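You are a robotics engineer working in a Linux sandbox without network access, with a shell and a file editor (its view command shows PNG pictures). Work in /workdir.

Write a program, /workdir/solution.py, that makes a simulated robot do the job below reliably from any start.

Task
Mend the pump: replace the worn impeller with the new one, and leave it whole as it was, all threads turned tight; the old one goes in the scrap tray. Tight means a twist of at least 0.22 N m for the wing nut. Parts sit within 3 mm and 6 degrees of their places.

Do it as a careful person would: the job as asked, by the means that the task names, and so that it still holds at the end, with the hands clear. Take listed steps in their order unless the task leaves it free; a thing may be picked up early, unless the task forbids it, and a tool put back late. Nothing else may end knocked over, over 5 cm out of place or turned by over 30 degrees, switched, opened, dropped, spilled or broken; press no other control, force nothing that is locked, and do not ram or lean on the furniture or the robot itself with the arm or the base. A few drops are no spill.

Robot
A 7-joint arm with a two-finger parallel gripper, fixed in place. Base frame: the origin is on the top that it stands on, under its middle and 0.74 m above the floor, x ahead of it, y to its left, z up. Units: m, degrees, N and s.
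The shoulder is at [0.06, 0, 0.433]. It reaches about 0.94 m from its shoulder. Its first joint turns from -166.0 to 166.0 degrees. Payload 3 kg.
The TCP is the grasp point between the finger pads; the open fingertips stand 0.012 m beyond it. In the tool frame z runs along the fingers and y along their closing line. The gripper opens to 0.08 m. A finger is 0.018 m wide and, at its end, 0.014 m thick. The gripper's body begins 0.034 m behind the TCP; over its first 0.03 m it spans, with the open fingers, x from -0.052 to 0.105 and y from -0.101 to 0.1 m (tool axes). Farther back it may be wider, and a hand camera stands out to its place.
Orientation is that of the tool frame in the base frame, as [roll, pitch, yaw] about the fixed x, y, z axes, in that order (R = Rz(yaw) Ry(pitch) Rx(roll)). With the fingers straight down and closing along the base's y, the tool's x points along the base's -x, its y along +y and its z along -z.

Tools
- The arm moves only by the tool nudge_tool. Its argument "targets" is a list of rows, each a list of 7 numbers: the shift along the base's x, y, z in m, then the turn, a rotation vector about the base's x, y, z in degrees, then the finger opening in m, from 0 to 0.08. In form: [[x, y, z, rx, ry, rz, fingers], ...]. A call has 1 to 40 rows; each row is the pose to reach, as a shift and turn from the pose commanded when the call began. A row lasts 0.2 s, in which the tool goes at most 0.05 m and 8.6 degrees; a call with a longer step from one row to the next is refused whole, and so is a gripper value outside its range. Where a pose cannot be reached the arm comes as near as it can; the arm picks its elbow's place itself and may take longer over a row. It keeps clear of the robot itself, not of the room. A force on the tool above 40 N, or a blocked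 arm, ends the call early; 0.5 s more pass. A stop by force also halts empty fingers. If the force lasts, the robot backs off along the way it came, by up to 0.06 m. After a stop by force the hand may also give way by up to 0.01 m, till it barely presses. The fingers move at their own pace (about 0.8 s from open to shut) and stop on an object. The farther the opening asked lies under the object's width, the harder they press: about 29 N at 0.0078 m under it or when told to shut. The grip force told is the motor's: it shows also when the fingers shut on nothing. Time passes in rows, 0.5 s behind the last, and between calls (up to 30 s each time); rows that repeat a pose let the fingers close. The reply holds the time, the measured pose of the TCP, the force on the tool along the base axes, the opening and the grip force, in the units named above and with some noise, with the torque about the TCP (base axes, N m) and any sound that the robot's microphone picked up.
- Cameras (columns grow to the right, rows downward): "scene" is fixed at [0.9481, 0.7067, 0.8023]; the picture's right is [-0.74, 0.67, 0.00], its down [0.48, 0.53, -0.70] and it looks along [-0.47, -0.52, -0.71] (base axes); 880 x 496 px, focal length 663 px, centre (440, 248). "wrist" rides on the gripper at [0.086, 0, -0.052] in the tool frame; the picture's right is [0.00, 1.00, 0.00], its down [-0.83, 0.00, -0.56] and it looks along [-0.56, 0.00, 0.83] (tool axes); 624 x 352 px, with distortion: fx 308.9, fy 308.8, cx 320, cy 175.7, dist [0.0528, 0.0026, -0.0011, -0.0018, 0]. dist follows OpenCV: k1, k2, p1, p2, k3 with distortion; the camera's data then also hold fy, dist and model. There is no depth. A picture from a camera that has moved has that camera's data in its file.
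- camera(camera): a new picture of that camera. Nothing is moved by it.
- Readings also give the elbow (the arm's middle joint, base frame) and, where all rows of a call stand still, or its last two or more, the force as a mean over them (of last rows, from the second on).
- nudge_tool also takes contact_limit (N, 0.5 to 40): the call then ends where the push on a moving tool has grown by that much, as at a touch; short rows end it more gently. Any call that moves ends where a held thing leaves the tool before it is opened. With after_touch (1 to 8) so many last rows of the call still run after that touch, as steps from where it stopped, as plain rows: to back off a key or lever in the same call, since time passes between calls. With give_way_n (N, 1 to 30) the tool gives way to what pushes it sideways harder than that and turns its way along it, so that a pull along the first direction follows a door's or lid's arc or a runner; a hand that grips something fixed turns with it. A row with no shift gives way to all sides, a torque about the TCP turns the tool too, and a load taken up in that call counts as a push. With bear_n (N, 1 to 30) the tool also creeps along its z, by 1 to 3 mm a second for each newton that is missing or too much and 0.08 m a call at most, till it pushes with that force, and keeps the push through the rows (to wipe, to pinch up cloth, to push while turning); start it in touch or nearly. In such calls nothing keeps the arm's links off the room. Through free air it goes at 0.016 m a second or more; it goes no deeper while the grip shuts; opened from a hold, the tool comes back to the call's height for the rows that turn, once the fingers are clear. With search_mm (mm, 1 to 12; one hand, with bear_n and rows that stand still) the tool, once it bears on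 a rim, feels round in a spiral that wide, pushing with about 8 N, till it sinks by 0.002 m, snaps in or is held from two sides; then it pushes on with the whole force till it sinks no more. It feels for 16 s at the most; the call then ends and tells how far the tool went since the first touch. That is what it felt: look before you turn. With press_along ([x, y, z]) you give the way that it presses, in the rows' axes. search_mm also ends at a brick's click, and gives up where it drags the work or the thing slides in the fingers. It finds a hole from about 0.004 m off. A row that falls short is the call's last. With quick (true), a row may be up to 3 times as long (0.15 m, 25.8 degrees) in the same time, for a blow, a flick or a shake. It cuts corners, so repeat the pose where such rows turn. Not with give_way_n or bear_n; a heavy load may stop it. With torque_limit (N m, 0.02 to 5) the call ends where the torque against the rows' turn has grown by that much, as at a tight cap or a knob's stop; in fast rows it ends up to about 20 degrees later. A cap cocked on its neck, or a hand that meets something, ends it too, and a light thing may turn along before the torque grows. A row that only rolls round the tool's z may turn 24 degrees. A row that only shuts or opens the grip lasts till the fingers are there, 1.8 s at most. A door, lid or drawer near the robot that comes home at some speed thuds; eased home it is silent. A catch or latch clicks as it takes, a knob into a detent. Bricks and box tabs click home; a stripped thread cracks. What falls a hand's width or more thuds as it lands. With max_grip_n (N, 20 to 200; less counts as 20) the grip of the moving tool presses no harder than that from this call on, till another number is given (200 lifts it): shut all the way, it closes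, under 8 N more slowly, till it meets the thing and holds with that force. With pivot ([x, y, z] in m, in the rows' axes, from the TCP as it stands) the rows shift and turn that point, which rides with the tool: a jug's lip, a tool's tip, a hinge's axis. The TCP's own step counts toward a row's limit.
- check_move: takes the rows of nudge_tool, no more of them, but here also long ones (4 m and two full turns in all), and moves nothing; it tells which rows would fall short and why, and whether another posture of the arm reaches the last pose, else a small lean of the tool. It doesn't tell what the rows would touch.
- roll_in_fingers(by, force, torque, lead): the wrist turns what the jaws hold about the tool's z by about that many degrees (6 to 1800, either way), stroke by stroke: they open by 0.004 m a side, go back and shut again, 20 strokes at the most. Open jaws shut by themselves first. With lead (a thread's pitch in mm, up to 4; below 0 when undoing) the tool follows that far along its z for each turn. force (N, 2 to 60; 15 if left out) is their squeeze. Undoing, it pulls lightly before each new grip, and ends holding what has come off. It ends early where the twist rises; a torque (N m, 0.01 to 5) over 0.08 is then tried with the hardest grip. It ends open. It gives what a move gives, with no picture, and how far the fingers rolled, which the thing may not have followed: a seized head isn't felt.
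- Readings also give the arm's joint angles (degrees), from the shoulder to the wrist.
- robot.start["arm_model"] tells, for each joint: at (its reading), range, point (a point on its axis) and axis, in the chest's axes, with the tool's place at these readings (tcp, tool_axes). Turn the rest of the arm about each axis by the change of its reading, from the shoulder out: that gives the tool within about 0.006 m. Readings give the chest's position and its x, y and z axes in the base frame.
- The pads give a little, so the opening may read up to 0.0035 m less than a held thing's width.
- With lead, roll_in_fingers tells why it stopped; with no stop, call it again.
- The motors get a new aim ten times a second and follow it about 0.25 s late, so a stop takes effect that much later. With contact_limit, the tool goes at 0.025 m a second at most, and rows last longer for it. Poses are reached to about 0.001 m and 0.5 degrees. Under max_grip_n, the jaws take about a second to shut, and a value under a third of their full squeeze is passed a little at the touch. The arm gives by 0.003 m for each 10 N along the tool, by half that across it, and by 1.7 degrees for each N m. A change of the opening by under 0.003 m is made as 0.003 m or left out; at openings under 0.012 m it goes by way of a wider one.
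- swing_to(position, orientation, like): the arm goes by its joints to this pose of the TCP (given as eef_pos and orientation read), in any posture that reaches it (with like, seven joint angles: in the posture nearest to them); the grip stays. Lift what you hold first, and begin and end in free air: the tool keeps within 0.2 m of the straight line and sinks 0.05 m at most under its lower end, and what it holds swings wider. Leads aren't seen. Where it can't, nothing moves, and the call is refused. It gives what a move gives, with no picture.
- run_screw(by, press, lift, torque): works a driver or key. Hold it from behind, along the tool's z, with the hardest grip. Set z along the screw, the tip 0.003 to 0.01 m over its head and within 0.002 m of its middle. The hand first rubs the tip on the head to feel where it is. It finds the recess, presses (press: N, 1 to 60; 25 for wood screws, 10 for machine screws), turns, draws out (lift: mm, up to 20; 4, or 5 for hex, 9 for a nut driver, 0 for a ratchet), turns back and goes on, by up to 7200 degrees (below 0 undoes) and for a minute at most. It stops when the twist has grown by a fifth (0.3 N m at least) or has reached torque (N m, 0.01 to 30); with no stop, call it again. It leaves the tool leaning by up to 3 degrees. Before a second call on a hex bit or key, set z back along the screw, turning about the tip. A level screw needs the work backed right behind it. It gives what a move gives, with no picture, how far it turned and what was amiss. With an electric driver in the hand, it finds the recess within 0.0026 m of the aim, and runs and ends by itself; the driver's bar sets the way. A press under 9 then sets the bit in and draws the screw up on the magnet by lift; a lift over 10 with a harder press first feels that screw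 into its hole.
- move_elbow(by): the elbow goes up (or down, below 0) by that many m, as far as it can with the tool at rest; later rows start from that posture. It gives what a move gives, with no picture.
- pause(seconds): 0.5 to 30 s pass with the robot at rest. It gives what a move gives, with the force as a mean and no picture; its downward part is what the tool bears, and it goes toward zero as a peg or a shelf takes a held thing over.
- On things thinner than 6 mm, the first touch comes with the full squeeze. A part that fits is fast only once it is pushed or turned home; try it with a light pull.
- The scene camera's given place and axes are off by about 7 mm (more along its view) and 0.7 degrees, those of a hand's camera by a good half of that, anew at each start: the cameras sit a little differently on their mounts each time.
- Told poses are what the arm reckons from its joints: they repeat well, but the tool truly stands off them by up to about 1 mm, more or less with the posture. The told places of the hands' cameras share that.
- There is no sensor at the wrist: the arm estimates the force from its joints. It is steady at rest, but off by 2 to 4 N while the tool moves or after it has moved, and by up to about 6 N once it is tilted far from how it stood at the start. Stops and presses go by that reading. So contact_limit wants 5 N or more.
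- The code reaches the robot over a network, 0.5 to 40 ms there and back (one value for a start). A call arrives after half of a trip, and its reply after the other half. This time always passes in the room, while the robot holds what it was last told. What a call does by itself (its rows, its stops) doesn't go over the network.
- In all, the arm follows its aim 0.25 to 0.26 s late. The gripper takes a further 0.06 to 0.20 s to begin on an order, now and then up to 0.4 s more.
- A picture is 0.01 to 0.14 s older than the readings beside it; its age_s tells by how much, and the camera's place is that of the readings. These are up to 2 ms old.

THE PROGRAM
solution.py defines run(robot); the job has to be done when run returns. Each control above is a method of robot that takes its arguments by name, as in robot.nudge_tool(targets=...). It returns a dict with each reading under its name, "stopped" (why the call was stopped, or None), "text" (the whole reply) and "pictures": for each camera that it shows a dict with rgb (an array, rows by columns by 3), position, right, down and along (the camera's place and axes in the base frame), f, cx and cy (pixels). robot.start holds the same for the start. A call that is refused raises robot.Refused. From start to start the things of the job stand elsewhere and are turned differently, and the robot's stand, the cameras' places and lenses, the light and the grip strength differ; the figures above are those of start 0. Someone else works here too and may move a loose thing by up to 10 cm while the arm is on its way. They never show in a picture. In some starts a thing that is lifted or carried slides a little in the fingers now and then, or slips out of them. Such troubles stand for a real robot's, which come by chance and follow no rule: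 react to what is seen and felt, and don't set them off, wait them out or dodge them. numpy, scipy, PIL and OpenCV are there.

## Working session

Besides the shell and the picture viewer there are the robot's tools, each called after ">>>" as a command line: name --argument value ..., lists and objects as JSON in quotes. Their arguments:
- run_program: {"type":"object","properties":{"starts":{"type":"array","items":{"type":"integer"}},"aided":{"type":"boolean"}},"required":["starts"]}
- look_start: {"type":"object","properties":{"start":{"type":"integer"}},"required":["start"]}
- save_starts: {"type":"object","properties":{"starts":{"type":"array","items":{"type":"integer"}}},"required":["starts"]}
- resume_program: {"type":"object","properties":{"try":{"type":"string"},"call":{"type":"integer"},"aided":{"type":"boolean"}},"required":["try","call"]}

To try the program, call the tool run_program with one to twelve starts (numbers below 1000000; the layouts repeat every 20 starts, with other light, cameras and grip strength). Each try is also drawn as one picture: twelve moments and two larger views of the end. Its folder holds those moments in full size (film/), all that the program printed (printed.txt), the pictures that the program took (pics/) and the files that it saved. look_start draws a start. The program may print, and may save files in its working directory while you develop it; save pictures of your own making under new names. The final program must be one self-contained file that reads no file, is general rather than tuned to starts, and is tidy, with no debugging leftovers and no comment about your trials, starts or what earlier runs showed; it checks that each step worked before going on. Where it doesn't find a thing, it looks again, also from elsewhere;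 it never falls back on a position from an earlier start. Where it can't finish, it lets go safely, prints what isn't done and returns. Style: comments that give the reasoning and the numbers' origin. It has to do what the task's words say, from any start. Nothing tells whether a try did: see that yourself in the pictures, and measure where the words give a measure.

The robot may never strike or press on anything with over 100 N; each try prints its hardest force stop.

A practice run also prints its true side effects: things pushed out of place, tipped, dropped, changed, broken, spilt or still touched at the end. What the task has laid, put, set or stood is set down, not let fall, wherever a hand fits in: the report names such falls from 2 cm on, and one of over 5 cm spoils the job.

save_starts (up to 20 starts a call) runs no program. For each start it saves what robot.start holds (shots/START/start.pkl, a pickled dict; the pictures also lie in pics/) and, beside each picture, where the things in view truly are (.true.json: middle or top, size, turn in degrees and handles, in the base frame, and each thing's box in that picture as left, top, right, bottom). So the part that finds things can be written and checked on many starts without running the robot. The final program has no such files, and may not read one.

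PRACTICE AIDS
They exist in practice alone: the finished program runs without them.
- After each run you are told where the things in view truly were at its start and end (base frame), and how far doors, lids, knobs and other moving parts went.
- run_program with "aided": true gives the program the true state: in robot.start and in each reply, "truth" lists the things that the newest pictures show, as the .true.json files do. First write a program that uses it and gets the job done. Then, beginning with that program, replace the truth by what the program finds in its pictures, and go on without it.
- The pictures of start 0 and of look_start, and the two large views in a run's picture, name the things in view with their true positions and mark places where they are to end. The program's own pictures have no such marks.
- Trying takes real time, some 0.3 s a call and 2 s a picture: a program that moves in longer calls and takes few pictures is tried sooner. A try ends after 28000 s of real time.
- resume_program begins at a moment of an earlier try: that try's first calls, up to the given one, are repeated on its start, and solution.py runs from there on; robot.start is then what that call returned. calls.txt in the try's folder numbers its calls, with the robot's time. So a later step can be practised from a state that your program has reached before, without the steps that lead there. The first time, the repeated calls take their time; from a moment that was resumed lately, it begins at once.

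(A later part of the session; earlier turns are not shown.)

```bash
cd /workdir/dev; cat p4_parts.py p5_bench.py
```

```text
# ---------------------------------------------------------------- the parts

STUD_CIRCLE = 0.056
BOARD_TOP = 0.018
YOKE = Shape(star(3, plate([(0, 0), (0, 0.007), (STUD_CIRCLE, 0), (STUD_CIRCLE, 0.007)], 0.0158),
                  drum(0.0103, 0, 0.007, STUD_CIRCLE)) + [drum(0.0117, 0, 0.0235)], 120, (1.8, 1.8), (0, 180))
CUP = Shape([np.vstack([drum(0.029, 0, 0.030, sides=48), drum(0.027, 0, 0.032, sides=48)])], 0, (0.7, -1.2), (0, 90))
IMPELLER = Shape(star(6, plate([(0, 0), (0, 0.02), (0.021, 0), (0.021, 0.02)], 0.003),
                      drum(0.0023, 0, 0.02, 0.0207, 8)) + [drum(0.0126, 0, 0.02)], 60, (-1.0, 1.2), (0, 90))
# The worn one is as grey as the bench; only the edges of its top face tell it.
WORN_IMPELLER = Shape([np.maximum(piece, [-1, -1, 0.0195]) for piece in IMPELLER.pieces] + [drum(0.001, 0, 0.02)], 60, None)
NUT = Shape(star(2, plate([(0.006, 0), (0.0137, 0.005), (0.017, 0.0123), (0.0154, 0.018), (0.0105, 0.0175), (0.006, 0.0085)],
                          0.0028)) + [drum(0.0076, 0, 0.0086)], 180, (-2.0, -2.3), (0, 122, 90, 180), shiny=True)
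TRAY = Shape([np.vstack([drum(0.012, 0, 0.03, sides=12) + [x, y, 0] for x in (-0.063, 0.063) for y in (-0.043, 0.043)])],
             180, (-0.8, -1.3))
BOARD = Shape([np.array([[x, y, z] for x in (-0.1, 0.1) for y in (-0.07, 0.07) for z in (0, BOARD_TOP)])], 180, (1.5, -1.5))
STUD_ANGLES = (30.0, 150.0, 270.0)
# Heights over the bench at which the parts' feet stand on the pump.
CUP_SEAT, IMPELLER_SEAT, YOKE_SEAT, NUT_SEAT = 0.060, 0.066, 0.093, 0.100
TRAY_FLOOR = 0.004


class Part:
    """A thing of the job, how the jaws take it, and where it is.

    They hold it `width` apart, come round it `opening` apart with the TCP `grip_z` over its foot,
    and hold it true when the hand's yaw against its own is one of `yaws`. It goes home under `push` (N)."""

    def __init__(self, name, shape, width=None, opening=None, grip_z=None, yaws=(), push=8):
        self.name, self.shape, self.push = name, shape, push
        self.width, self.opening, self.grip_z, self.yaws = width, opening, grip_z, yaws
        self.pose = None      # of its foot, where it stood last
        self.seat = None      # the same on the pump
        self.in_hand = None   # the same in tool axes, while it is held

    def grip(self, yaw, lean=0.0):
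        return hand(self.pose(UP * self.grip_z), yaw, lean)

    @property
    def has_vanes(self):
        return self.shape in (IMPELLER, WORN_IMPELLER)

    def solids(self):
        p, shape = self.pose.p, self.shape
        if shape is TRAY:
            return [box(self.pose @ Pose(np.zeros(3), spin(angle)), (half - 0.004, half), (-across, across), (0, 0.03))
                    for angle, half, across in ((0, 0.075, 0.055), (90, 0.055, 0.075), (180, 0.075, 0.055), (270, 0.055, 0.075))]
        if shape is YOKE:
            return [box(self.pose @ Pose(np.zeros(3), spin(angle)), (0, shape.radius), (-0.01, 0.01), (0, 0.008))
                    for angle in (0, 120, 240)] + [column(p, 0.012, p[2] + shape.height)]
        return [column(p, shape.radius, p[2] + shape.height)]


def wing_nut(name):
    """Held by two flats of its eight-sided hub, with the fingertips 0.002 over its foot."""
    return Part(name, NUT, 0.0141, 0.042, 0.014, (-22.5, 22.5, 157.5, 202.5))


def impeller(name, shape, opening):
    """Held by the tips of two opposite vanes. It may be a push fit on the shaft."""
    return Part(name, shape, 0.0449, opening, 0.017, range(30, 360, 60), push=25)


# ---------------------------------------------------------------- the bench

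BENCH_EDGE = 0.165   # the board is screwed down with its middle this far from the bench's front edge


def stereo_points(first, second):
    """Points in space from two pictures that were taken a few centimetres apart."""
    greys = []
    for picture in (first, second):   # local contrast only, as the hand's shadow moves with it
        grey = np.log(cv2.cvtColor(picture.rgb, cv2.COLOR_RGB2GRAY).astype(np.float32) + 10)
        greys.append(np.clip(128 + 200 * (grey - cv2.GaussianBlur(grey, (0, 0), 12)), 0, 255).astype(np.uint8))
    here = cv2.goodFeaturesToTrack(greys[0], 800, 0.02, 5)
    if here is None:
        return np.zeros((0, 3))
    guess = second.project([first.on_level(pixel, 0.07) for pixel in here]).astype(np.float32).reshape(here.shape)
    there, tracked, _ = cv2.calcOpticalFlowPyrLK(greys[0], greys[1], here, guess, winSize=(13, 13), maxLevel=2,
                                                 flags=cv2.OPTFLOW_USE_INITIAL_FLOW)
    a, b, base = first.rays(here), second.rays(there), second.camera.p - first.camera.p
    across = np.cross(a, b)
    depth = np.sum(np.cross(base, b) * across, 1) / (np.sum(across * across, 1) + 1e-12)
    points = first.camera.p + depth[:, None] * a
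    met = np.linalg.norm(second.project(points) - there[:, 0], axis=1) < 0.7
    return points[met & (depth > 0.08) & (tracked[:, 0] > 0)]


def leaning_face(points):
    """The placard among points in space: a pose on its foot line with z up its face and y out of it,
    and the stretch of x that was seen. None if no leaning plane holds enough of them."""
    if len(points) < 25:
        return None
    trios = points[np.random.default_rng(0).integers(len(points), size=(600, 3))]
    normals = np.cross(trios[:, 1] - trios[:, 0], trios[:, 2] - trios[:, 0])
    normals /= np.linalg.norm(normals, axis=1)[:, None] + 1e-12
    near = np.abs(normals @ points.T - np.sum(normals * trios[:, 0], 1)[:, None]) < 0.006
    face = points[near[np.argmax(near.sum(1) * (np.abs(np.abs(normals[:, 2]) - 0.45) < 0.3))]]
    for _ in range(3):
        if len(face) < 20:
            return None
        middle = face.mean(0)
        out = np.linalg.svd(face - middle, full_matrices=False)[2][2]
        face = points[np.abs((points - middle) @ out) < 0.007]
    out *= np.sign(out[2])
    along = np.cross(out, UP) / np.hypot(out[0], out[1])
    up = np.cross(along, out)
    pose = Pose(middle - up * middle[2] / up[2], np.c_[along, out, up])
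    return pose, np.percentile(pose.inverse()(face)[:, 0], [1, 99])


class Bench:
    """What stands where, kept up to date by looking, and the hand's ways between those things."""

    def __init__(self, arm):
        self.arm = arm
        self.mount = self.white = None
        self.pump = None        # pose under the shaft, x along the hose barbs, with a stud at -y
        self.clamped = True     # whether the yoke and the nuts have to be reckoned with
        self.furniture = [STAND]
        self.lying = []         # the loose things that lie on the bench
        self.tray = Part("scrap tray", TRAY)

    def picture(self):
        return Picture(self.arm.robot.camera(camera="wrist")["pictures"]["wrist"], self.mount, self.white)

    def scene(self):
        return Picture(self.arm.robot.camera(camera="scene")["pictures"]["scene"])

    # -- room

    def obstacles(self, without=None):
        return self.fixtures() + [solid for part in self.lying if part is not without for solid in part.solids()]

    def fixtures(self):
        things = [*self.furniture,
                  box(self.pump, (-0.1, 0.1), (-0.07, 0.07), (0, BOARD_TOP)),    # board
                  box(self.pump, (-0.052, 0.052), (-0.052, 0.052), (0, 0.026)),  # foot
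                  box(self.pump, (-0.087, 0.087), (-0.011, 0.011), (0, 0.046)),  # hose barbs
                  column(self.pump.p, 0.03, 0.118 if self.clamped else 0.093)]
        for angle in STUD_ANGLES:
            spoke = self.pump @ Pose(np.zeros(3), spin(angle))
            stud = spoke([STUD_CIRCLE, 0, 0])
            things += [box(spoke, (-0.04, -0.01), (-0.055, 0.055), (0, 0.061)),   # a side of the flange
                       column(stud, 0.013, 0.061), column(stud, 0.008, 0.094), column(stud, 0.004, 0.112)]
            if self.clamped:
                things += [box(spoke, (0, STUD_CIRCLE), (-0.008, 0.008), (0, 0.101)), column(stud, 0.018, 0.119)]
        return things

    def go(self, goal, low=TRAVEL_Z):
        """To a pose in free air, across at the lowest height from `low` on that leaves the hand room."""
        obstacles = self.obstacles()
        for z in (low, TRAVEL_Z, 0.21, 0.26, 0.31):
            if z >= low and min(room(q, self.arm.opening, obstacles) for q in self.arm.arc(goal, z)[::-2]) > 0.012:
                break
        self.arm.travel(goal, z)

    def look_from_above(self, place, turn=0.0):
        """A picture from over the placard's top, as nearly straight down as the arm reaches; else None."""
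        for lean in (34, 20, 0, -10):
            pose = view(at_height(place, 0), 0.42 / np.cos(np.radians(34 - lean)), bearing(place) + turn, lean)
            if self.arm.kinematics.reaches(pose):
                self.arm.travel(pose, 0.33)
                return self.picture()
        return None

    # -- the first look round

    def pump_in(self, picture, near, reach):
        """The red yoke on its wooden board. Either alone has look-alikes in the room and on the placard."""
        best = (1.15, None)
        for score, yoke in YOKE.search(picture, near, reach, YOKE_SEAT)[:4]:
            for angle in STUD_ANGLES:
                pose = Pose(at_height(yoke.p, 0), spin(yoke.yaw - angle))
                total = score + BOARD.slide(picture, pose, 0.01)[0]
                if total > best[0]:
                    best = (total, pose)
        return best[1]

    def find_pump(self, scene):
        pump = self.pump_in(scene, SHOULDER, 0.75)
        start = bearing(self.arm.p)
        ring = [SHOULDER + 0.38 * heading(b) for b in sorted(range(-100, 101, 40), key=lambda b: abs(b - start))]
        for place in ([pump.p] if pump else []) + ring:
            picture = self.look_from_above(place)
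            pump = picture and self.pump_in(picture, place, 0.3)
            if pump:
                self.white = picture.white
                return pump
        raise Trouble("the pump is not to be seen")

    def survey(self):
        """Find the pump and the placard, and calibrate the hand camera on the yoke. Returns the close views."""
        self.pump = self.find_pump(Picture(self.arm.robot.start["pictures"]["scene"]))
        out = bearing(self.pump.p)
        # Two stereo pairs from above. The way between them also shows how the camera is rolled.
        above = []
        for side in (-0.08, -0.05, 0.05, 0.08):
            self.arm.travel(view(self.pump.p + side * heading(out + 90), 0.42, out, 34), 0.3)
            above.append(self.picture())
        yoke, _ = YOKE.fit(above, self.pump @ Pose(UP * YOKE_SEAT, spin(STUD_ANGLES[0])))
        # Views from several sides tell the camera's offset from the yoke's.
        close = []
        for turn, lean, further in ((-60, 0, 0.0), (0, 30, 0.0), (60, 0, 0.0), (100, 0, 0.08), (150, 0, 0.0)):
            self.arm.travel(view(yoke.p + further * heading(out), 0.17, out + turn, lean), 0.17)
            close.append(self.picture())
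        self.mount, yoke, share = calibrate(above + close, YOKE, yoke)
        if share < 0.4:
            raise Trouble("the views of the yoke don't agree")
        self.pump = Pose(at_height(yoke.p, 0), spin(yoke.yaw - STUD_ANGLES[0]))

        points = np.vstack([stereo_points(*above[:2]), stereo_points(*above[2:])])
        apart = np.linalg.norm(points[:, :2] - self.pump.p[:2], axis=1) > 0.12
        face = leaning_face(points[apart & (points[:, 2] > 0.012) & (points[:, 2] < 0.25)])
        if face:
            # It is an A3 sheet, 0.42 by 0.297, with a blank margin. Where the pictures end it may go on.
            pose, (low, high) = face
            ends = [end if any(q.shows(q.project(pose([end, 0, 0.08])), 12) for q in above) else furthest
                    for end, furthest in ((low - 0.05, min(low, high - 0.42)), (high + 0.05, max(high, low + 0.42)))]
            self.furniture.append(box(pose, ends, (-0.25, 0.003), (-0.2, 0.3)))
        return above, close

    # -- keeping track of loose things

    def on_bench(self, p):
        """Whether a place is on the bench's free top, not on the board or among the furniture."""
        x, y, _ = self.pump.inverse()(p)
        return (abs(x) > 0.1 or abs(y) > 0.07) and y < BENCH_EDGE and clearance(p + UP * 0.005, self.furniture) > 0

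    def hidden(self, p, picture):
        """Whether the pump stands between the camera and a place: what shows there is then a piece of it."""
        way = (picture.camera.p - p) / (picture.camera.p[2] - p[2])
        return clearance(p + np.outer(np.arange(0.02, 0.125, 0.004), way), self.fixtures()) < 0

    def sighted(self, part, picture, near, reach):
        """Whether the picture shows the part within `reach` of a place. If so, its pose is brought up to date."""
        shape = part.shape
        others = [other.pose.p for other in self.lying if other is not part and other.shape is shape]

        def candidates():
            if part.pose is not None:
                yield shape.slide(picture, part.pose, 0.004)
            yield from shape.search(picture, near, reach)

        for score, pose in candidates():
            if (score > 0.6 and self.on_bench(pose.p) and not self.hidden(pose.p, picture)
                    and all(flat_distance(pose.p, p) > 0.012 for p in others)):
                pose, share = shape.fit([picture], pose)
                if share > 0.5:
                    if part.pose is not None and shape.period:   # of the turns that look alike, the least
                        turn = pose.yaw - part.pose.yaw
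                        pose = pose.moved(turn=UP * (wrap(turn, shape.period) - turn))
                    part.pose = pose
                    return True
        return False

    def recheck(self, picture):
        """Someone else works here too: follow the things in this picture that have been moved."""
        for part in self.lying:
            if picture.shows(picture.project(part.pose(part.shape.corners))).all():
                self.sighted(part, picture, part.pose.p, 0.12)

    def locate(self, part, near, pictures=()):
        """Find a part anywhere on the bench: in these pictures, else by looking from ever more places."""
        if not any(self.sighted(part, picture, near, 0.45) for picture in pictures):
            round_pump = [self.pump([x, y, 0]) for x, y in ((0.2, 0), (-0.18, 0), (0, -0.15), (0, 0.12), (0.35, 0),
                                                            (-0.2, 0.12), (-0.2, -0.15), (0.2, -0.2))]
            for place, turn in [(near, 0), (near, 90)] + [(p, turn) for turn in (0, 90) for p in round_pump]:
                picture = self.look_from_above(place, turn)
                if picture and self.sighted(part, picture, place, 0.3):
                    break
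            else:
                if not self.sighted(part, self.scene(), near, 0.45):
                    raise Lost(f"the {part.name} is not to be seen")
        if part not in self.lying:
            self.lying.append(part)

    # -- finding what has fallen

    def views(self, place):
        """Pictures of a place from up to three sides."""
        pictures, obstacles, target = [], self.obstacles(), at_height(place, 0.03)
        for turn in (-20, 70, 160):
            poses = (view(target, far, bearing(place) + turn, lean) for far in (0.27, 0.36, 0.44) for lean in (8, 25, -12))
            pose = next((q for q in poses if self.arm.kinematics.reaches(q) and room(q, 0.08, obstacles) > 0.015), None)
            if pose:
                self.go(pose, pose.p[2])
                pictures.append(self.picture())
        return pictures

    def levels(self, part, place):
        """The heights at which a part may rest in the square about a place."""
        x, y, _ = np.abs(self.pump.inverse()(place))
        on_pump = (CUP_SEAT, part.seat.p[2], part.seat.p[2] + (0.006 if part.shape is NUT else 0.016))
        return [0.0] * int(x > 0.075 or y > 0.045) + [BOARD_TOP] * int(x < 0.125 and y < 0.095) + [
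            z for z in on_pump if np.hypot(x, y) < 0.085]

    def fallen_in(self, pictures, part, near, others):
        """How the part lies within 0.125 of a place, by these pictures, or None."""
        shape, cell, hits = part.shape, 0.05, []
        taken = self.furniture + [solid for other in others for solid in other.solids()]
        for square in squares(near, 0.1, cell):
            for place in (at_height(square, z) for z in self.levels(part, square)):
                if sum(shape.coloured(picture, place, cell) for picture in pictures) > 1:
                    hits += [shape.scan(pictures, place, cell, tilt) for tilt in shape.tilts]
        hits = [hit for hit in hits if clearance(shape.middle(hit[1]), taken) > 0.003]
        # The parts give about 0.6, clutter up to 0.35. Most land upright, and flat unless it fits clearly better.
        best = (0.42, None)
        for _, pose in sorted(hits, key=lambda hit: -hit[0])[:6]:
            score, leaning = shape.settle(pictures, pose)
            flat = shape.resting(at_height(shape.middle(leaning), pose(shape.corners)[:, 2].min()), leaning.yaw, pose.tilt)
            for hit in ((score, leaning), (shape.agreement(pictures, flat)[0] + 0.06, flat)):
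                best = max(best, (hit[0] + 0.06 * (pose.tilt < 1), hit[1]), key=lambda hit: hit[0])
        return best[1]

    def find_fallen(self, part, near, others):
        """Bring the pose of a dropped part up to date. It may have rolled, so the search widens."""
        self.arm.jaws(0.08)
        for place in sorted(squares(at_height(near, 0), 0.2, 0.2), key=lambda p: flat_distance(p, near)):
            if self.pump.inverse()(place)[1] < BENCH_EDGE + 0.05 and flat_distance(place, SHOULDER) > 0.2:
                pictures = self.views(place)
                for picture in pictures:
                    self.recheck(picture)
                pose = self.fallen_in(pictures, part, place, others) if len(pictures) > 1 else None
                if pose:
                    part.pose = pose
                    return
        raise Trouble(f"the {part.name} has fallen and is not to be seen")

    # -- free places

    def taken(self, part):
        """What a part that is set down has to keep off."""
        return self.obstacles(without=part) + [box(self.tray.pose, (-0.075, 0.075), (-0.055, 0.055), (0, 0.03))]

    def free_spots(self, part, waiting=()):
        """Open places on the bench within the upright hand's reach, best first. Larger parts that wait choose before."""
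        grid = np.array([[x, y, 0] for x in np.arange(-0.2, 0.4, 0.005) for y in np.arange(-0.25, BENCH_EDGE, 0.005)])
        reach = np.linalg.norm((self.pump(grid) - SHOULDER)[:, :2], axis=1)
        grid, reach = (values[(reach > 0.38) & (reach < 0.75)] for values in (grid, reach))
        spots = self.pump(grid)
        things = self.taken(part) + [column(other.pose.p, YOKE.radius, 0.03) for other in self.lying if other.shape is YOKE]
        free = np.min([distance(spots + UP * 0.003) for distance in things]
                      + [BENCH_EDGE - 0.01 - grid[:, 1], grid[:, 1] + 0.2], axis=0)
        # The hand's body, 0.06 up, wants 0.11 all round in order to turn; and a part should stay in reach if moved.
        overhead = np.min([distance(spots + UP * 0.06) for distance in self.fixtures()], axis=0)
        comfort = (0.5 * np.minimum(overhead, 0.075) + 0.1 * np.minimum(overhead, 0.11)
                   - 0.03 * np.maximum(reach - 0.63, 0) - 0.02 * ((reach < 0.4) | (reach > 0.73))
                   - 0.1 * np.maximum(grid[:, 1] - BENCH_EDGE + 0.12, 0))   # from near the edge it might roll off
        for chooser in sorted([part, *waiting], key=lambda q: -q.shape.radius):
            gap = free - chooser.shape.radius
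            for_fingers = max(chooser.opening / 2 + 0.018 - chooser.shape.radius, 0.008)
            worth = np.minimum(gap, for_fingers) + 0.02 * np.minimum(gap, 0.04) + comfort - 0.1 * (gap < 0.004)
            worth[free < min(chooser.shape.radius, 0.03)] = -np.inf   # at need the yoke's arms go between things
            if chooser is part:
                break
            free = np.minimum(free, np.linalg.norm(spots - spots[np.argmax(worth)], axis=1) - chooser.shape.radius)
        best = []
        while len(best) < 20 and np.isfinite(worth).any():
            best.append(spots[np.argmax(worth)])
            worth[np.linalg.norm(spots - best[-1], axis=1) < 0.025] = -np.inf
        return best
```

```bash
cd /workdir/dev; cat p6_hands.py
```

```text
# ---------------------------------------------------------------- picking up and setting down

HOVER = 0.05    # over a grip pose; from there the hand camera has the part in the middle of its picture
TOPPLE = 43.0   # let go at a smaller tilt, a part drops on its foot; the wing nut's limit is the least, 49


def standing(grip, held, floor=0.0):
    """The hand pose raised or lowered till the lowest of these points (tool axes), or a fingertip, meets the floor."""
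    return grip.moved(UP * (floor - grip(np.vstack([held, finger_points(0.0)]))[:, 2].min()))


class Hands:
    """Takes parts from the bench and sets them down on it."""

    def __init__(self, arm, bench):
        self.arm, self.bench = arm, bench
        self.reaches = arm.kinematics.reaches
        self.failed = []   # hand poses that have not worked for the part that is being taken

    def close_on(self, part):
        """Shut the jaws. True if they hold the part as they should."""
        if part.has_vanes:   # between two vanes a finger would wedge fast, so the tips are felt for first
            self.arm.jaws(part.width - 0.004)
        if not part.has_vanes or self.holds_true(part):
            self.arm.jaws(0.0)
        part.in_hand = self.arm.pose.inverse() @ part.pose
        part.in_hand.p[1] = 0   # they draw it to their middle
        return self.holds_true(part)

    def holds_true(self, part):
        return abs(self.arm.width - part.width) < 0.0025

    def let_go(self, part):
        """Open the jaws, note where the part stands, and draw the fingers off it."""
        part.pose, part.in_hand = self.arm.pose @ part.in_hand, None
        self.arm.jaws(part.opening)
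        self.arm.rise(self.arm.p[2] + HOVER)

    def untried(self, pose):
        return not any(np.linalg.norm(pose.p - q.p) < 0.005 and np.abs(pose.R - q.R).max() < 0.15 for q in self.failed)

    def true_grip(self, part, obstacles):
        """The upright grip on the part's flats that has room and is nearest to the wrist's present turn, or None."""
        grips = [part.grip(part.pose.yaw + yaw) for yaw in part.yaws]
        rated = [(min(room(q, part.opening, obstacles), 0.015), q) for q in grips if self.untried(q)]
        rated.sort(key=lambda hit: 1e-6 * abs(wrist_turn(hit[1]) - wrist_turn(self.arm.pose)) - hit[0])
        return next((q for gap, q in rated if gap > 0.004 and self.reaches(q)), None)

    def any_grip(self, part, obstacles):
        """For a part in a corner or out of the upright hand's reach: the roomiest grip at another yaw, leaning,
        or with the wide open jaws off centre. Returns it with its opening."""
        rated, aside = [], 0.036 - max(part.width / 2, min(part.shape.radius, 0.023))
        for yaw in part.pose.yaw + np.arange(0, 360, 10):
            askew = min(abs(wrap(yaw - part.pose.yaw - true)) for true in part.yaws)
            if part.has_vanes and askew > 11:   # further round, its tips slide off the pads
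                continue
            for lean in (0, 12, -12, 24, -24, 36, 46):
                for side in (0, aside, -aside):
                    # As high as still gives the pads half of the part's side.
                    grip = part.grip(yaw, lean).moved(side * heading(yaw + 90) + UP * min(0.2 * part.width, 0.006))
                    opening = 0.08 if side else part.opening - 0.004
                    if self.untried(grip):
                        gap = min(room(grip, opening, obstacles), 0.012)
                        rated.append((gap - 5e-5 * abs(lean) - 2e-4 * askew - 0.3 * abs(side), grip, opening))
        for gap, grip, opening in sorted(rated, key=lambda hit: -hit[0]):
            if gap > -0.012 and self.reaches(grip) and self.reaches(grip.moved(UP * HOVER)):
                return grip, opening
        raise Trouble(f"the hand has no room to take the {part.name}")

    def watch(self, part, pose):
        """A picture from this pose if it shows the part where it was. Otherwise the part is looked for, and None."""
        before = part.pose
        self.bench.go(pose, pose.p[2])
        picture = self.bench.picture()
        self.bench.recheck(picture)
        if not self.bench.sighted(part, picture, before.p, 0.12):
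            self.failed += [pose, pose.moved(-UP * HOVER)]
            self.bench.locate(part, before.p)
        elif flat_distance(before.p, part.pose.p) < 0.006 and abs(wrap(before.yaw - part.pose.yaw)) < 8:
            return picture
        return None

    def counter_view(self, grip, obstacles):
        """A hand pose over the same place, turned as far round as can be: the two views' errors cancel."""
        poses = [hand(grip.p + UP * height, hand_yaw(grip) + turn)
                 for turn in (180, 150, -150, 120, -120, 90, -90) for height in (HOVER, 0.09, 0.14)]
        return [q for q in poses if self.untried(q) and room(q, 0.08, obstacles) > 0.012 and self.reaches(q)][:1]

    def take(self, part):
        """Lift a part from the bench, held true. One that can't be held so is first moved to a free place."""
        arm, bench, self.failed = self.arm, self.bench, []
        for _ in range(10):
            obstacles = bench.obstacles(without=part)
            grip, opening = self.true_grip(part, obstacles), part.opening
            exact = grip is not None
            if not exact:
                grip, opening = self.any_grip(part, obstacles)
            on_part = part.pose.inverse() @ grip
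            arm.jaws(0.08)   # the fingers stand out of the picture's way
            pictures = []
            for pose in (self.counter_view(grip, obstacles) if exact else []) + [grip.moved(UP * HOVER)]:
                pictures.append(self.watch(part, pose))
                if pictures[-1] is None:
                    break
            if pictures[-1] is None:
                continue
            pose, _ = part.shape.fit(pictures, part.pose, (0.02, 0.02, 0.002 * (len(pictures) > 1), 0, 0, 30))
            part.pose = Pose(at_height(pose.p, part.pose.p[2]), pose.R)
            grip = part.pose @ on_part
            arm.jaws(opening)
            if arm.feel_to(grip) or arm.miss(grip) < 0.003:
                held = self.close_on(part)
                if held or (not exact and arm.opening == 0 and 0.8 * part.width < arm.width < 2.1 * part.shape.radius):
                    bench.lying.remove(part)
                    arm.carrying = True
                    if exact:
                        return
                    self.park(part)
                    continue
                part.in_hand = None
                arm.jaws(opening)
            self.failed.append(grip)
            arm.rise(grip.p[2] + HOVER)
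        raise Lost(f"the {part.name} does not lie as it seems to")

    def righting_grip(self, part, obstacles):
        """For a part that has fallen over: the grip across its axis, with the lean to set it down at, that
        stands it up; failing that, the one that lays it on its side for another go."""
        axis, floor = part.pose.R[:, 2], part.pose(part.shape.corners)[:, 2].min()
        yaws = part.pose.yaw + (np.arange(0, 360, 20) if part.shape is CUP else np.array([-90, 90]))
        rated = []
        for yaw in yaws[np.abs([heading(yaw + 90) @ axis for yaw in yaws]) < 0.3]:
            for lean in range(-40, 57, 4):
                dip = FINGERTIP * np.cos(np.radians(lean)) + 0.009 * abs(np.sin(np.radians(lean)))
                middle = part.shape.middle(part.pose) + UP * 0.01 * (part.shape is CUP and axis[2] < -0.5)
                grip = hand(at_height(middle, max(middle[2], floor + dip + 0.001)), yaw, lean)
                if self.untried(grip) and room(grip, part.opening, obstacles) > 0.001 and self.reaches(grip):
                    in_hand = grip.inverse() @ part.pose
                    for then in range(-40, 57, 2):
                        down = standing(hand(np.zeros(3), yaw, then), in_hand(part.shape.corners))
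                        if down(HAND_POINTS)[:, 2].min() > 0.0015:
                            tilt = (down @ in_hand).tilt
                            off = max(tilt, 20) if tilt < TOPPLE else 90 + abs(tilt - part.shape.tilts[1])
                            rated.append((off + 0.03 * (abs(lean) + abs(then)), grip, then))
        return min(rated, key=lambda hit: hit[0])[1:] if rated else (None, None)

    def grab(self, part):
        """Take hold of a fallen part as it lies. Returns the lean to set it down at, or None if the jaws missed it."""
        arm, obstacles = self.arm, self.bench.obstacles(without=part)
        (grip, lean), opening = self.righting_grip(part, obstacles) if part.pose.tilt > TOPPLE else (None, None), part.opening
        if grip is None:
            grip, opening = self.any_grip(part, obstacles)
            lean = hand_lean(grip)
        arm.jaws(opening)
        self.bench.go(grip.moved(UP * HOVER))
        if arm.feel_to(grip) or arm.miss(grip) < 0.006:
            self.close_on(part)
            if arm.opening == 0 and arm.width > 0.002:
                arm.carrying = True
                return lean
        part.in_hand = None
        self.failed.append(grip)
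        arm.jaws(opening)
        arm.rise(grip.p[2] + HOVER)
        return None

    def feel_top(self, part):
        """How much higher than its pose says the shut fingertips find the middle of a part's top."""
        arm = self.arm
        top = part.pose.p + UP * (part.shape.height + FINGERTIP)
        arm.jaws(0.0)
        if flat_distance(arm.p, top) > 0.003:
            self.bench.go(hand(top + UP * HOVER, bearing(top) + 45))
        arm.line(arm.at_height(top[2] + 0.016))
        arm.lower(top[2] - 0.01, 0.001)
        higher = arm.p[2] - top[2]
        arm.rise(top[2] + 0.03)
        return higher

    def set_down(self, part, grip, slack=0.0):
        """From over this hand pose, lower the part till it stands, and let go. False if it meets no ground there."""
        arm = self.arm
        arm.line(grip.moved(UP * (0.018 + slack)))
        # It may have slid down in the fingers by some millimetres; a higher touch is on some other thing.
        if not arm.lower(0.005) or arm.p[2] > grip.p[2] + 0.009 + slack:
            return False
        self.let_go(part)
        return True

    def gap_round(self, part, grip):
        """The gap between the held part and other things, with the hand at this pose."""
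        points = np.vstack([part.shape.corners * [share, share, 1] for share in (1, 0.6, 0.3)])
        return clearance((grip @ part.in_hand)(points), self.bench.taken(part))

    def parking(self, part, waiting, lean, tried=()):
        """The hand pose that sets the held part down where the hand can take it again, best from many sides."""
        arm, obstacles = self.arm, self.bench.obstacles()
        best = (0, None)
        for spot in self.bench.free_spots(part, waiting):
            if any(flat_distance(spot, p) < 0.02 for p in tried):
                continue
            rated = []
            for yaw in bearing(spot) + np.arange(-90, 200, 15):
                grip = standing(hand(spot, yaw, lean), part.in_hand(part.shape.corners))
                again, lies = hand(spot + UP * part.grip_z, yaw), grip @ part.in_hand
                if lies.tilt > TOPPLE:   # to stand it up next, the hand has to lean as far as its camera lets it
                    again = hand(spot + UP * 0.02, angle_of(-lies.R[:, 2]), -34)
                gap = min(room(q, part.opening, obstacles) for q in (grip, again))
                if gap > 0.001 and self.gap_round(part, grip) > 0.003 and self.reaches(again) and self.reaches(grip):
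                    rated.append((min(gap, 0.015) + min(self.gap_round(part, grip), 0.02)
                                  - 1e-6 * abs(wrist_turn(grip) - wrist_turn(arm.pose)), grip))
            if len(rated) > best[0]:
                best = (len(rated), max(rated, key=lambda hit: hit[0])[1])
            if best[0] >= 12:
                break
        if best[1] is None:
            raise Trouble(f"there is no room for the {part.name} on the bench")
        return best[1]

    def park(self, part, waiting=(), lean=None):
        """Set the held part down at a free place on the bench, with this lean or the one that the hand has."""
        bench, tried = self.bench, []
        lean = hand_lean(self.arm.pose) if lean is None else lean
        for _ in range(6):
            grip = self.parking(part, waiting, lean, tried)
            gap = room(grip, part.opening, bench.obstacles())
            bench.go(Pose(at_height(grip.p, TRAVEL_Z), grip.R))
            bench.recheck(bench.picture())
            if self.gap_round(part, grip) < 0.003 or room(grip, part.opening, bench.obstacles()) < min(gap, 0.01) - 0.003:
                continue   # something has been moved there meanwhile
            # Early touches at several places mean that it sits lower in the fingers than it did.
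            if self.set_down(part, grip, 0.005 * len(tried)):
                part.pose = Pose(at_height(part.pose.p, 0), spin(part.pose.yaw))
                bench.lying.append(part)
                return
            tried.append(grip.p)
        raise Trouble(f"the {part.name} could not be set down")
```

```bash
cd /workdir/dev; cat p7_job.py; cat hooks.py x_slip.py build.sh ed.py
```

```text
# ---------------------------------------------------------------- the job

PITCH = 0.001             # of the studs' thread
THREAD = 6 * 360.0        # degrees from its start to the seat
WINGS = 22.5              # the hub's flats lie this far from the wings
STROKE = (-45.0, 135.0)   # the half turn in the middle of the wrist's range
TIGHT = 0.55              # N m: the 0.22 that is asked, and three times the reading's scatter


class Job:
    def __init__(self, robot):
        self.arm = Arm(robot)
        self.bench = Bench(self.arm)
        self.hands = Hands(self.arm, self.bench)
        self.nuts = [wing_nut(f"{place} wing nut") for place in ("first", "second", "third")]
        self.yoke = Part("yoke", YOKE, 0.0231, 0.044, 0.021, range(0, 360, 30))            # held by its knob
        self.cup = Part("cup", CUP, 0.0578, 0.075, 0.028, range(30, 360, 60), push=15)     # between the posts
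        self.worn, self.new = impeller("worn impeller", WORN_IMPELLER, 0.054), impeller("new impeller", IMPELLER, 0.06)
        self.parts = (*self.nuts, self.yoke, self.cup, self.worn, self.new)

    def steps(self):
        def each(words, action, parts):
            return [(words.format(part.name), partial(self.despite_slips, action, part)) for part in parts]
        return ([("find the pump, the tray and the new impeller", self.look_round)]
                + each("take off the {}", self.take_off, [*self.nuts, self.yoke, self.cup])
                + each("put the {} in the scrap tray", self.scrap, [self.worn])
                + each("fit the {}", self.fit, [self.new, self.cup, self.yoke])
                + each("tighten the {}", self.do_up, self.nuts))

    def look_round(self):
        bench = self.bench
        above, close = bench.survey()
        for part, seat, angle in ((self.cup, CUP_SEAT, 0), (self.yoke, YOKE_SEAT, STUD_ANGLES[0])):
            part.pose = part.seat = bench.pump @ Pose(UP * seat, spin(angle))
        for nut, angle in zip(self.nuts, STUD_ANGLES):
            nut.pose = nut.seat = NUT.turned(close, bench.pump @ Pose(STUD_CIRCLE * heading(angle) + UP * NUT_SEAT))
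        pictures = [above[0], above[3], close[3], close[0], bench.scene()]
        for part in (bench.tray, self.new):
            bench.locate(part, bench.pump.p, pictures)
            bench.locate(part, part.pose.p)   # again from over it: a glimpse or the far camera may be 0.01 off

    def inspect(self, place):
        """Two close pictures of a place on the pump."""
        pictures = []
        self.arm.jaws(0.08)
        for turn, lean in ((0, 15), (80, 0)):
            self.bench.go(view(place, 0.17, bearing(place) + turn, lean))
            pictures.append(self.bench.picture())
        return pictures

    def despite_slips(self, action, part):
        """Do a step. If the part is lost on the way, find it and go on from where it lies."""
        for _ in range(8):
            try:
                return action(part)
            except Lost:
                if self.arm.carrying:   # it is some other thing that is missing
                    raise
                self.find_again(part)
        raise Trouble(f"the {part.name} keeps getting lost")

    def find_again(self, part):
        arm, bench = self.arm, self.bench
        last, part.in_hand = arm.pose @ part.in_hand if part.in_hand else part.pose, None
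        if part in bench.lying:
            bench.lying.remove(part)
        elif part.shape in (NUT, CUP) and flat_distance(last.p, part.seat.p) < 0.06:
            # It may have dropped back on its stud or seat, where it is felt better than seen.
            part.pose = Pose(part.seat.p + UP * PITCH * THREAD / 360 * (part.shape is NUT), spin(last.yaw))
            if self.reach_for(part, self.grips_on_pump(part)[0]):
                self.hands.let_go(part)
                return
        bench.find_fallen(part, last.p, [other for other in (*self.parts, bench.tray) if other.pose and other is not part])
        if part is self.cup and part.pose.tilt < TOPPLE and self.hands.feel_top(part) < -0.008:   # its mouth is up
            part.pose = part.pose @ Pose(UP * CUP.height, np.diag([1.0, -1.0, -1.0]))
        if part is not self.worn and part.pose.tilt < 8 and part.pose.p[2] < 0.003:
            part.pose = Pose(at_height(part.pose.p, 0), spin(part.pose.yaw))
            bench.lying.append(part)

    # -- taking apart

    def reach_for(self, part, grip):
        """Take hold of a part that sits on the pump. False, with the hand drawn back, if it isn't felt there."""
        arm = self.arm
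        arm.jaws(part.opening)
        self.bench.go(grip.moved(UP * 0.035))
        if arm.feel_to(grip) and self.hands.close_on(part):
            return True
        part.in_hand = None
        arm.jaws(part.opening)
        arm.rise(grip.p[2] + 0.035)
        return False

    def draw_off(self, part):
        """Draw the held part straight off its seat. Where it binds, it is rocked a little about its axis."""
        arm = self.arm
        clear = arm.aim.p[2] + 0.035
        arm.carrying = True
        for rock in (2, -4, 4, -2, 0):
            if not arm.line(arm.at_height(clear), 0.002, contact_limit=30):
                return
            arm.roll(rock)
        raise Trouble(f"the {part.name} does not come off")

    def grips_on_pump(self, part):
        if part.shape is NUT:
            return [part.grip(bearing(part.pose.p) + self.stroke_start(part.pose.p, part.pose.yaw, 1))] * 2
        return sorted((part.grip(part.pose.yaw + yaw) for yaw in part.yaws), key=lambda q: abs(wrist_turn(q) - 45))[:3]

    def lift_off(self, part):
        if not any(self.reach_for(part, grip) for grip in self.grips_on_pump(part)):
            raise Lost(f"the fingers do not get hold of the {part.name}")
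        if part.shape is NUT:
            self.unscrew(part, part.pose is part.seat)
        else:
            self.draw_off(part)
        if part is self.yoke:
            self.bench.clamped = False

    def pick_up(self, part):
        """Get the part into the fingers from wherever it is. One that has fallen is first stood up on the bench."""
        hands = self.hands
        hands.failed = []
        for _ in range(8):
            if part in self.bench.lying:
                return hands.take(part)
            if flat_distance(part.pose.p, part.seat.p) < 0.008 and part.pose.tilt < 25:
                return self.lift_off(part)
            lean = hands.grab(part)
            if lean is not None:
                if part is self.worn:
                    return None
                hands.park(part, self.large_ones_on_pump(part), lean)
            self.find_again(part)
        raise Trouble(f"the {part.name} has fallen and can't be stood up")

    def large_ones_on_pump(self, but):
        return [part for part in (self.yoke, self.cup) if part is not but and part not in self.bench.lying]

    def take_off(self, part):
        self.pick_up(part)
        self.hands.park(part, self.large_ones_on_pump(part))

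    def scrap(self, worn):
        bench = self.bench
        if worn.pose is None:
            # The new one goes on the shaft's flats as the worn one comes off them.
            seat = bench.pump @ Pose(UP * IMPELLER_SEAT)
            worn.pose = worn.seat = self.new.seat = IMPELLER.turned(self.inspect(seat.p), seat)
        self.pick_up(worn)
        self.put_in_tray(worn)

    def put_in_tray(self, part):
        bench = self.bench
        for attempt in range(5):
            before = bench.tray.pose
            grip = self.grip_in_tray(part)
            over = Pose(at_height(grip.p, 0.2), grip.R)
            bench.go(over)
            bench.locate(bench.tray, before.p, [bench.picture()])
            if flat_distance(before.p, bench.tray.pose.p) < 0.008:
                bench.go(over)
                if self.hands.set_down(part, grip, 0.005 * attempt):
                    return
        raise Trouble(f"the {part.name} could not be set down in the tray")

    def grip_in_tray(self, part):
        """The hand pose that stands the held part in the tray, as upright as the arm's reach allows."""
        held = part.in_hand((IMPELLER if part.has_vanes else part.shape).corners)
        tray, obstacles = self.bench.tray.pose, self.bench.obstacles()
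        places = sorted(((x, y) for x in (0, -0.02, 0.02, -0.035, 0.035) for y in (0, -0.015, 0.015)), key=np.linalg.norm)
        for lean in (0, 8, 16, 24, 32):
            for x, y in places:
                p = tray([x, y, 0])
                # Leaning with the camera inward, the fingers point away from the arm and reach further.
                for turn in (180, 150, 200) if lean else (0, 45, -45, 90, 180):
                    grip = standing(hand(p, bearing(p) + turn, lean), held, TRAY_FLOOR)
                    if room(grip, part.opening, obstacles) > 0.006 and self.arm.kinematics.reaches(grip):
                        return grip
        raise Trouble("the scrap tray is out of reach")

    # -- the wing nuts

    def stroke_start(self, p, wings, way):
        """The wrist's turn for the longest stroke this way (1 undoes). The hand takes the flats that lie ahead
        of the wings, so that if the hub slips the wings soon bear on the fingers."""
        return STROKE[way < 0] + way * ((way * (wings - bearing(p) - STROKE[way < 0]) + WINGS + 10) % 180 - 10)

    def regrip(self, nut, way, z):
        """Let go of the nut on its stud, turn back, and take it again with the TCP at this height."""
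        arm = self.arm
        wings = (arm.pose @ nut.in_hand).yaw
        grip = hand(at_height(nut.seat.p, z), bearing(nut.seat.p) + self.stroke_start(nut.seat.p, wings, way))
        for lift in (0.004, 0.024):   # the fingertips pass over the yoke, or if that fails over the wings too
            arm.jaws(nut.opening)
            arm.line(arm.at_height(z + lift), rest=0)
            stopped = arm.roll(wrist_turn(grip) - wrist_turn(arm.aim)) or arm.line(grip, 0.005)
            nut.pose = Pose(grip.p - UP * nut.grip_z, spin(arm.yaw - way * WINGS))
            if not stopped and self.hands.close_on(nut):
                return
        raise Trouble(f"the {nut.name} is not between the fingers")

    def lifts(self):
        """Whether the held nut follows a light pull: 0.003 m is 10 N if it doesn't."""
        z = self.arm.p[2]
        self.arm.shift(UP * 0.003, rest=1)
        follows = self.arm.p[2] - z > 0.0017
        self.arm.shift(-UP * 0.003, rest=1)
        return follows

    def unscrew(self, nut, tight):
        """Turn the held nut, half a turn a stroke, till it comes off. One that merely lies on the thread's start
        jams if it is turned back, so each stroke that may be the last is preceded by a pull."""
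        arm = self.arm
        for stroke in range(30):
            may_be_off = not tight or stroke > 9
            if may_be_off and self.lifts():
                return self.draw_off(nut)
            if arm.roll(STROKE[1] - wrist_turn(arm.pose), PITCH, **({"torque_limit": 0.6} if may_be_off else {})):
                arm.roll(-10, PITCH)
            if may_be_off and self.lifts():
                return self.draw_off(nut)
            self.regrip(nut, 1, min(arm.aim.p[2], nut.seat.p[2] + nut.grip_z + PITCH * THREAD / 360))
        raise Trouble(f"the {nut.name} does not come off")

    def start_thread(self, nut):
        """Put the held nut on its stud and turn it till the thread holds it. Returns the degrees turned, or 0."""
        arm = self.arm
        on_thread = nut.seat.p[2] + nut.grip_z + PITCH * THREAD / 360   # the stud's plain tip stands 0.005 higher
        over = hand(at_height(nut.seat.p, on_thread + 0.016), bearing(nut.seat.p) + 180)
        self.bench.go(over)
        for search in (False, True, True):
            if not self.hands.holds_true(nut) or not arm.lower(on_thread - 0.003):
                break
            if search or arm.p[2] > on_thread + 0.002:
                arm.shift(rest=2, bear_n=6, search_mm=3)
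            arm.shift(UP * (arm.p[2] - 0.0015 - arm.aim.p[2]))
            start = wrist_turn(arm.pose)
            arm.roll(STROKE[0] - start, PITCH, step=15, torque_limit=0.45)
            arm.shift(UP * (arm.p[2] - arm.aim.p[2]))
            if not self.lifts():
                arm.carrying = False
                return start - wrist_turn(arm.pose)
            arm.rise(over.p[2])
            arm.roll(wrist_turn(over) - wrist_turn(arm.pose))
            arm.line(over)
        arm.rise(over.p[2])
        return 0.0

    def tighten(self, nut, most):
        """Turn on by `most` degrees in small steps, till the nut is tight. On its seat the hub first slips in the
        fingers; then the wings bear, at 0.2 N m a degree, and prise the jaws a little apart."""
        arm = self.arm
        end = wrist_turn(arm.aim) - most
        while wrist_turn(arm.aim) > end:
            arm.roll(-1.0 if arm.twist > 0.3 else -2.5, PITCH)
            if arm.twist > TIGHT * (1.0 if arm.width > nut.width + 0.0005 else 1.4):
                return True
        return False

    def run_down(self, nut, turned):
        """Turn the started nut to its seat and tight. Returns all the degrees that it took."""
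        arm = self.arm
        for _ in range(30):
            self.regrip(nut, -1, nut.seat.p[2] + nut.grip_z + 0.0012)
            start = wrist_turn(arm.pose)
            # A stop by torque comes a quarter of a second late; so the last tenth of a turn is felt for.
            free = min(start - STROKE[0], THREAD - 36 - turned)
            stopped = free > 0 and arm.roll(-free, PITCH, step=23 if turned < 0.7 * THREAD else 12, torque_limit=0.45)
            tight = (stopped or free < start - STROKE[0]) and self.tighten(nut, 20 if stopped else wrist_turn(arm.pose) + 90)
            turned += start - wrist_turn(arm.pose)
            if tight:
                return turned
            if turned > 1.5 * THREAD:
                break
        raise Trouble(f"the {nut.name} does not get tight")

    def do_up(self, nut):
        for _ in range(4):
            self.pick_up(nut)
            turned = self.start_thread(nut)
            if turned:
                if self.run_down(nut, turned) > 0.8 * THREAD:
                    self.hands.let_go(nut)
                    return
                self.regrip(nut, 1, nut.seat.p[2] + nut.grip_z + 0.003)   # tight too early: it sits askew
                self.unscrew(nut, False)
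            self.hands.park(nut)
        raise Trouble(f"the {nut.name} does not run down its stud")

    # -- putting together

    def insert(self, part):
        """Lower the held part on to its seat. True if it went down."""
        arm = self.arm
        turns = sorted(range(0, 360, part.shape.period or 60), key=lambda turn: abs(wrap(turn)))
        grips = [part.seat.moved(turn=UP * turn) @ part.in_hand.inverse() for turn in turns]
        grips = [hand(q.p, hand_yaw(q)) for q in grips]
        grip = next(q for q in grips if -95 < wrist_turn(q) < 185)
        over = grip.moved(UP * 0.036)
        self.bench.go(over)
        # Caught on the studs or the shaft, it stands 0.018 too high or more. Less may be from sliding in the fingers.
        for turn in (0, 3, -3, 7, -7, 0):
            arm.lower(grip.p[2] - 0.003)
            if arm.p[2] > grip.p[2] + 0.002:
                arm.press(part.push)
            if arm.p[2] > grip.p[2] + 0.008:
                arm.shift(rest=2, bear_n=part.push, search_mm=3)
                arm.lower(grip.p[2] - 0.003)
            if arm.p[2] < grip.p[2] + 0.011:
                arm.press(part.push)
                return True
            arm.rise(over.p[2])
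            arm.line(over.moved(turn=UP * turn))
        return False

    def seated(self, part):
        """Whether the part that was let go sits in its place. If not, its pose tells where it is."""
        arm, seat = self.arm, part.seat
        if part is self.cup:   # its colour is too like the pump's, so the fingertips feel for its top
            part.pose = seat
            part.pose = seat.moved(UP * self.hands.feel_top(part))
        else:
            pose, share = part.shape.fit(self.inspect(seat.p), seat, (0.003, 0.003, 0.005, 3, 3, 5))
            if share < 0.5:
                return False
            part.pose = pose
        off = Rot.from_matrix(part.pose.R @ seat.R.T).magnitude()
        return np.linalg.norm(part.pose.p - seat.p) < 0.0025 and np.degrees(off) < 5

    def fit(self, part):
        for _ in range(4):
            self.pick_up(part)
            if self.insert(part):
                self.hands.let_go(part)
                if self.seated(part):
                    self.bench.clamped = part is self.yoke
                    return
                self.lift_off(part)
            self.hands.park(part)
        raise Trouble(f"the {part.name} does not go on to its seat")

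    # -- the end

    def stand_back(self):
        """Set down what is still carried, let go of what is fast, and take the hand away."""
        arm = self.arm
        for part in self.parts:
            if part.in_hand and not arm.carrying:
                self.hands.let_go(part)
            elif part.in_hand:
                try:
                    self.hands.park(part)
                except Trouble:
                    if arm.carrying:
                        self.put_in_tray(part)
        arm.rise(0.25)


def run(robot):
    job = Job(robot)
    steps = job.steps()
    try:
        while steps:
            steps[0][1]()
            steps.pop(0)
        print("The pump is mended.")
    except (Trouble, robot.Refused) as trouble:
        print(f"Stopped: {trouble}. Not done: {'; '.join(name for name, _ in steps)}.")
    try:
        job.stand_back()
    except (Trouble, robot.Refused) as trouble:
        print(f"The hand could not be taken clear: {trouble}.")


# ================= practice only
import pickle, sys
_log = open('log.txt', 'w')
def log(*a):
    print(*a, file=_log); _log.flush()
_n = [0, 0]; _seen = set()
def _where():
    f = sys._getframe(2); names = []
    while f and f.f_code.co_name != 'run' and len(names) < 9:
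        if f.f_code.co_name not in ('call', 'shift', 'line', 'send', 'follow', '<listcomp>', '<genexpr>', '_call', '_camera', '_snd', 'g', 'despite_slips'): names.append(f.f_code.co_name)
        f = f.f_back
    return '<'.join(names[:4])
class _Robot:
    def __init__(s, r): s._r = r; s.start = r.start; s.Refused = r.Refused; s.truth = r.start.get('truth'); s.last = r.start
    def __getattr__(s, name):
        def _call(**k):
            try: l = getattr(s._r, name)(**k)
            except s._r.Refused as e:
                log('REFUSED', name, _where(), str(e)[:200]); raise
            _n[0] += 1
            if name == 'camera':
                s.truth = l.get('truth')
                pickle.dump({'pic': l['pictures'][k['camera']], 'p': np.array(s.last['eef_pos']), 'R': Rot.from_euler('xyz', s.last['orientation'], degrees=True).as_matrix(), 'truth': l.get('truth'), 'w': s.last['width'], 'where': _where()}, open('c%04d.pkl' % _n[0], 'wb'))
                new = []
                for t in l.get('truth') or []:
                    key = (t['name'][:12], tuple(round(v * 1000) for v in t.get('centre') or t.get('top') or []), t.get('yaw'), t.get('tilt'))
                    if key not in _seen: _seen.add(key); new.append('%s%s y%s t%s' % key)
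                log(_n[0], 'PIC', k['camera'], _where(), *new); return l
            s.last = l
            known = ('time', 'eef_pos', 'orientation', 'contact_force', 'torque', 'width', 'finger_force', 'joint angles', 'elbow', 'chest position', 'chest axes', 'mean force', "joints allow a turn about the tool's z of")
            x = [x[:160] for x in l['text'].split('\n') if x.split(':')[0] not in known and x.strip()]
            H = Pose(l['eef_pos'], Rot.from_euler('xyz', l['orientation'], degrees=True).as_matrix())
            log(_n[0], '%.0fs' % l['time'], _where(), np.round(H.p * 1000, 1).tolist(), 'y%.1f l%.0f' % (wrap(hand_yaw(H)), hand_lean(H)), 'F', np.round(l.get('mean force') or l['contact_force']).astype(int).tolist(), 'T', l['torque'][2], 'w%.1f' % (l['width'] * 1000), 'j', [int(v) for v in l['joint angles'][3:]], {a: b for a, b in k.items() if a not in ('targets', 'max_grip_n')} or '', *x)
            return l
        return _call
_run = run
def run(robot):
    try: _run(_Robot(robot))
    except Exception as e:
        import traceback; log(traceback.format_exc()); print('CRASH', repr(e)[:150])

def _trace(cls, name, show):
    f = getattr(cls, name)
    def g(self, *a, **k):
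        r = f(self, *a, **k); log('   >>', name, show(self, r, *a)); return r
    setattr(cls, name, g)
_pp = lambda q: None if q is None else '%s y%.1f' % (np.round(q.p * 1000, 1).tolist(), q.yaw)
_trace(Hands, 'close_on', lambda s, r, p: (p.name, r, _pp(p.pose), np.round(p.in_hand.p * 1000, 1).tolist()))
_trace(Bench, 'locate', lambda s, r, p, *a: (p.name, _pp(p.pose)))
_trace(Bench, 'survey', lambda s, r: (_pp(s.pump), len(s.furniture)))
_trace(Hands, 'watch', lambda s, r, p, q: (p.name, r is not None, _pp(p.pose)))
_trace(Job, 'seated', lambda s, r, p: (p.name, bool(r), np.round((p.pose.p - p.seat.p) * 1000, 1).tolist(), round(wrap(p.pose.yaw - p.seat.yaw), 1), round(p.pose.tilt, 1)))
_trace(Job, 'run_down', lambda s, r, p, t: (p.name, round(r / 360, 3), s.arm.twist, s.arm.width))
_trace(Job, 'find_again', lambda s, r, p: (p.name, _pp(p.pose), round(p.pose.tilt), p in s.bench.lying))
_trace(Hands, 'grab', lambda s, r, p: (p.name, r))
_trace(Job, 'start_thread', lambda s, r, p: (p.name, round(r)))
_trace(Job, 'insert', lambda s, r, p: (p.name, r))
_trace(Hands, 'park', lambda s, r, p, *a: (p.name, _pp(p.pose)))
_arm = []
_init = Arm.__init__
def _ini(self, r): _init(self, r); _arm.append(self)
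Arm.__init__ = _ini
_send = Arm.send
def _snd(self, rows, **o):
    try: r = _send(self, rows, **o)
    except Lost: log('   >> SLIPPED'); raise
    _aims.write('%d %s %s\n' % (_n[0], ' '.join('%.2f' % v for v in (self.p - self.aim.p) * 1000), 'S' if r else 'O' if o else 'F')); _aims.flush()
    return r
Arm.send = _snd
_aims = open('aims.txt', 'w')


# practice only: let go of carried parts at random
_rng = []
_true_send = Arm.send
def _slippy(self, rows, **o):
    if not _rng: _rng.append(np.random.default_rng(int(abs(np.array(self.robot.start['pictures']['scene']['position']).sum()) * 1e7) % 100000 + SALT)); _rng.append(0)
    rows = np.array(rows, float)
    if self.carrying and not o and _rng[1] < MOST and self.aim.p[2] + rows[-1, 2] > 0.03 and _rng[0].random() < RATE * min(len(rows), 20):
        k = int(_rng[0].integers(len(rows)))
        if self.aim.p[2] + rows[k, 2] > 0.05:
            _rng[1] += 1
            rows = rows[:k + 3]; rows[k:, 6] = min(self.width + 0.012, 0.08)
            self.carrying = False
            _true_send(self, np.vstack([rows, rows[-1:], rows[-1:]]))
            _true_send(self, [[0, 0, 0, 0, 0, 0, 0.0]])
            log('   >> INJECTED at', np.round(self.p * 1000).tolist())
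            raise Lost('injected')
    return _true_send(self, rows, **o)
Arm.send = _slippy
RATE, MOST, SALT = 0.012, 6, 0
#!/bin/sh
cd /workdir && cat dev/p[1-9]_*.py $1 dev/hooks.py > solution.py && python -c "import ast;ast.parse(open('solution.py').read())" && python -m pyflakes solution.py 2>/dev/null | head; wc -l solution.py
def sub(f, *pairs):
    f = '/workdir/dev/' + f
    s = open(f).read()
    for a, b in pairs:
        assert s.count(a) == 1, (f, s.count(a), a[:70])
        s = s.replace(a, b)
    open(f, 'w').write(s)
def between(f, a, b, new):
    f = '/workdir/dev/' + f
    s = open(f).read(); i = s.index(a); j = s.index(b, i) if b else len(s)
    open(f, 'w').write(s[:i] + new + s[j:])
```

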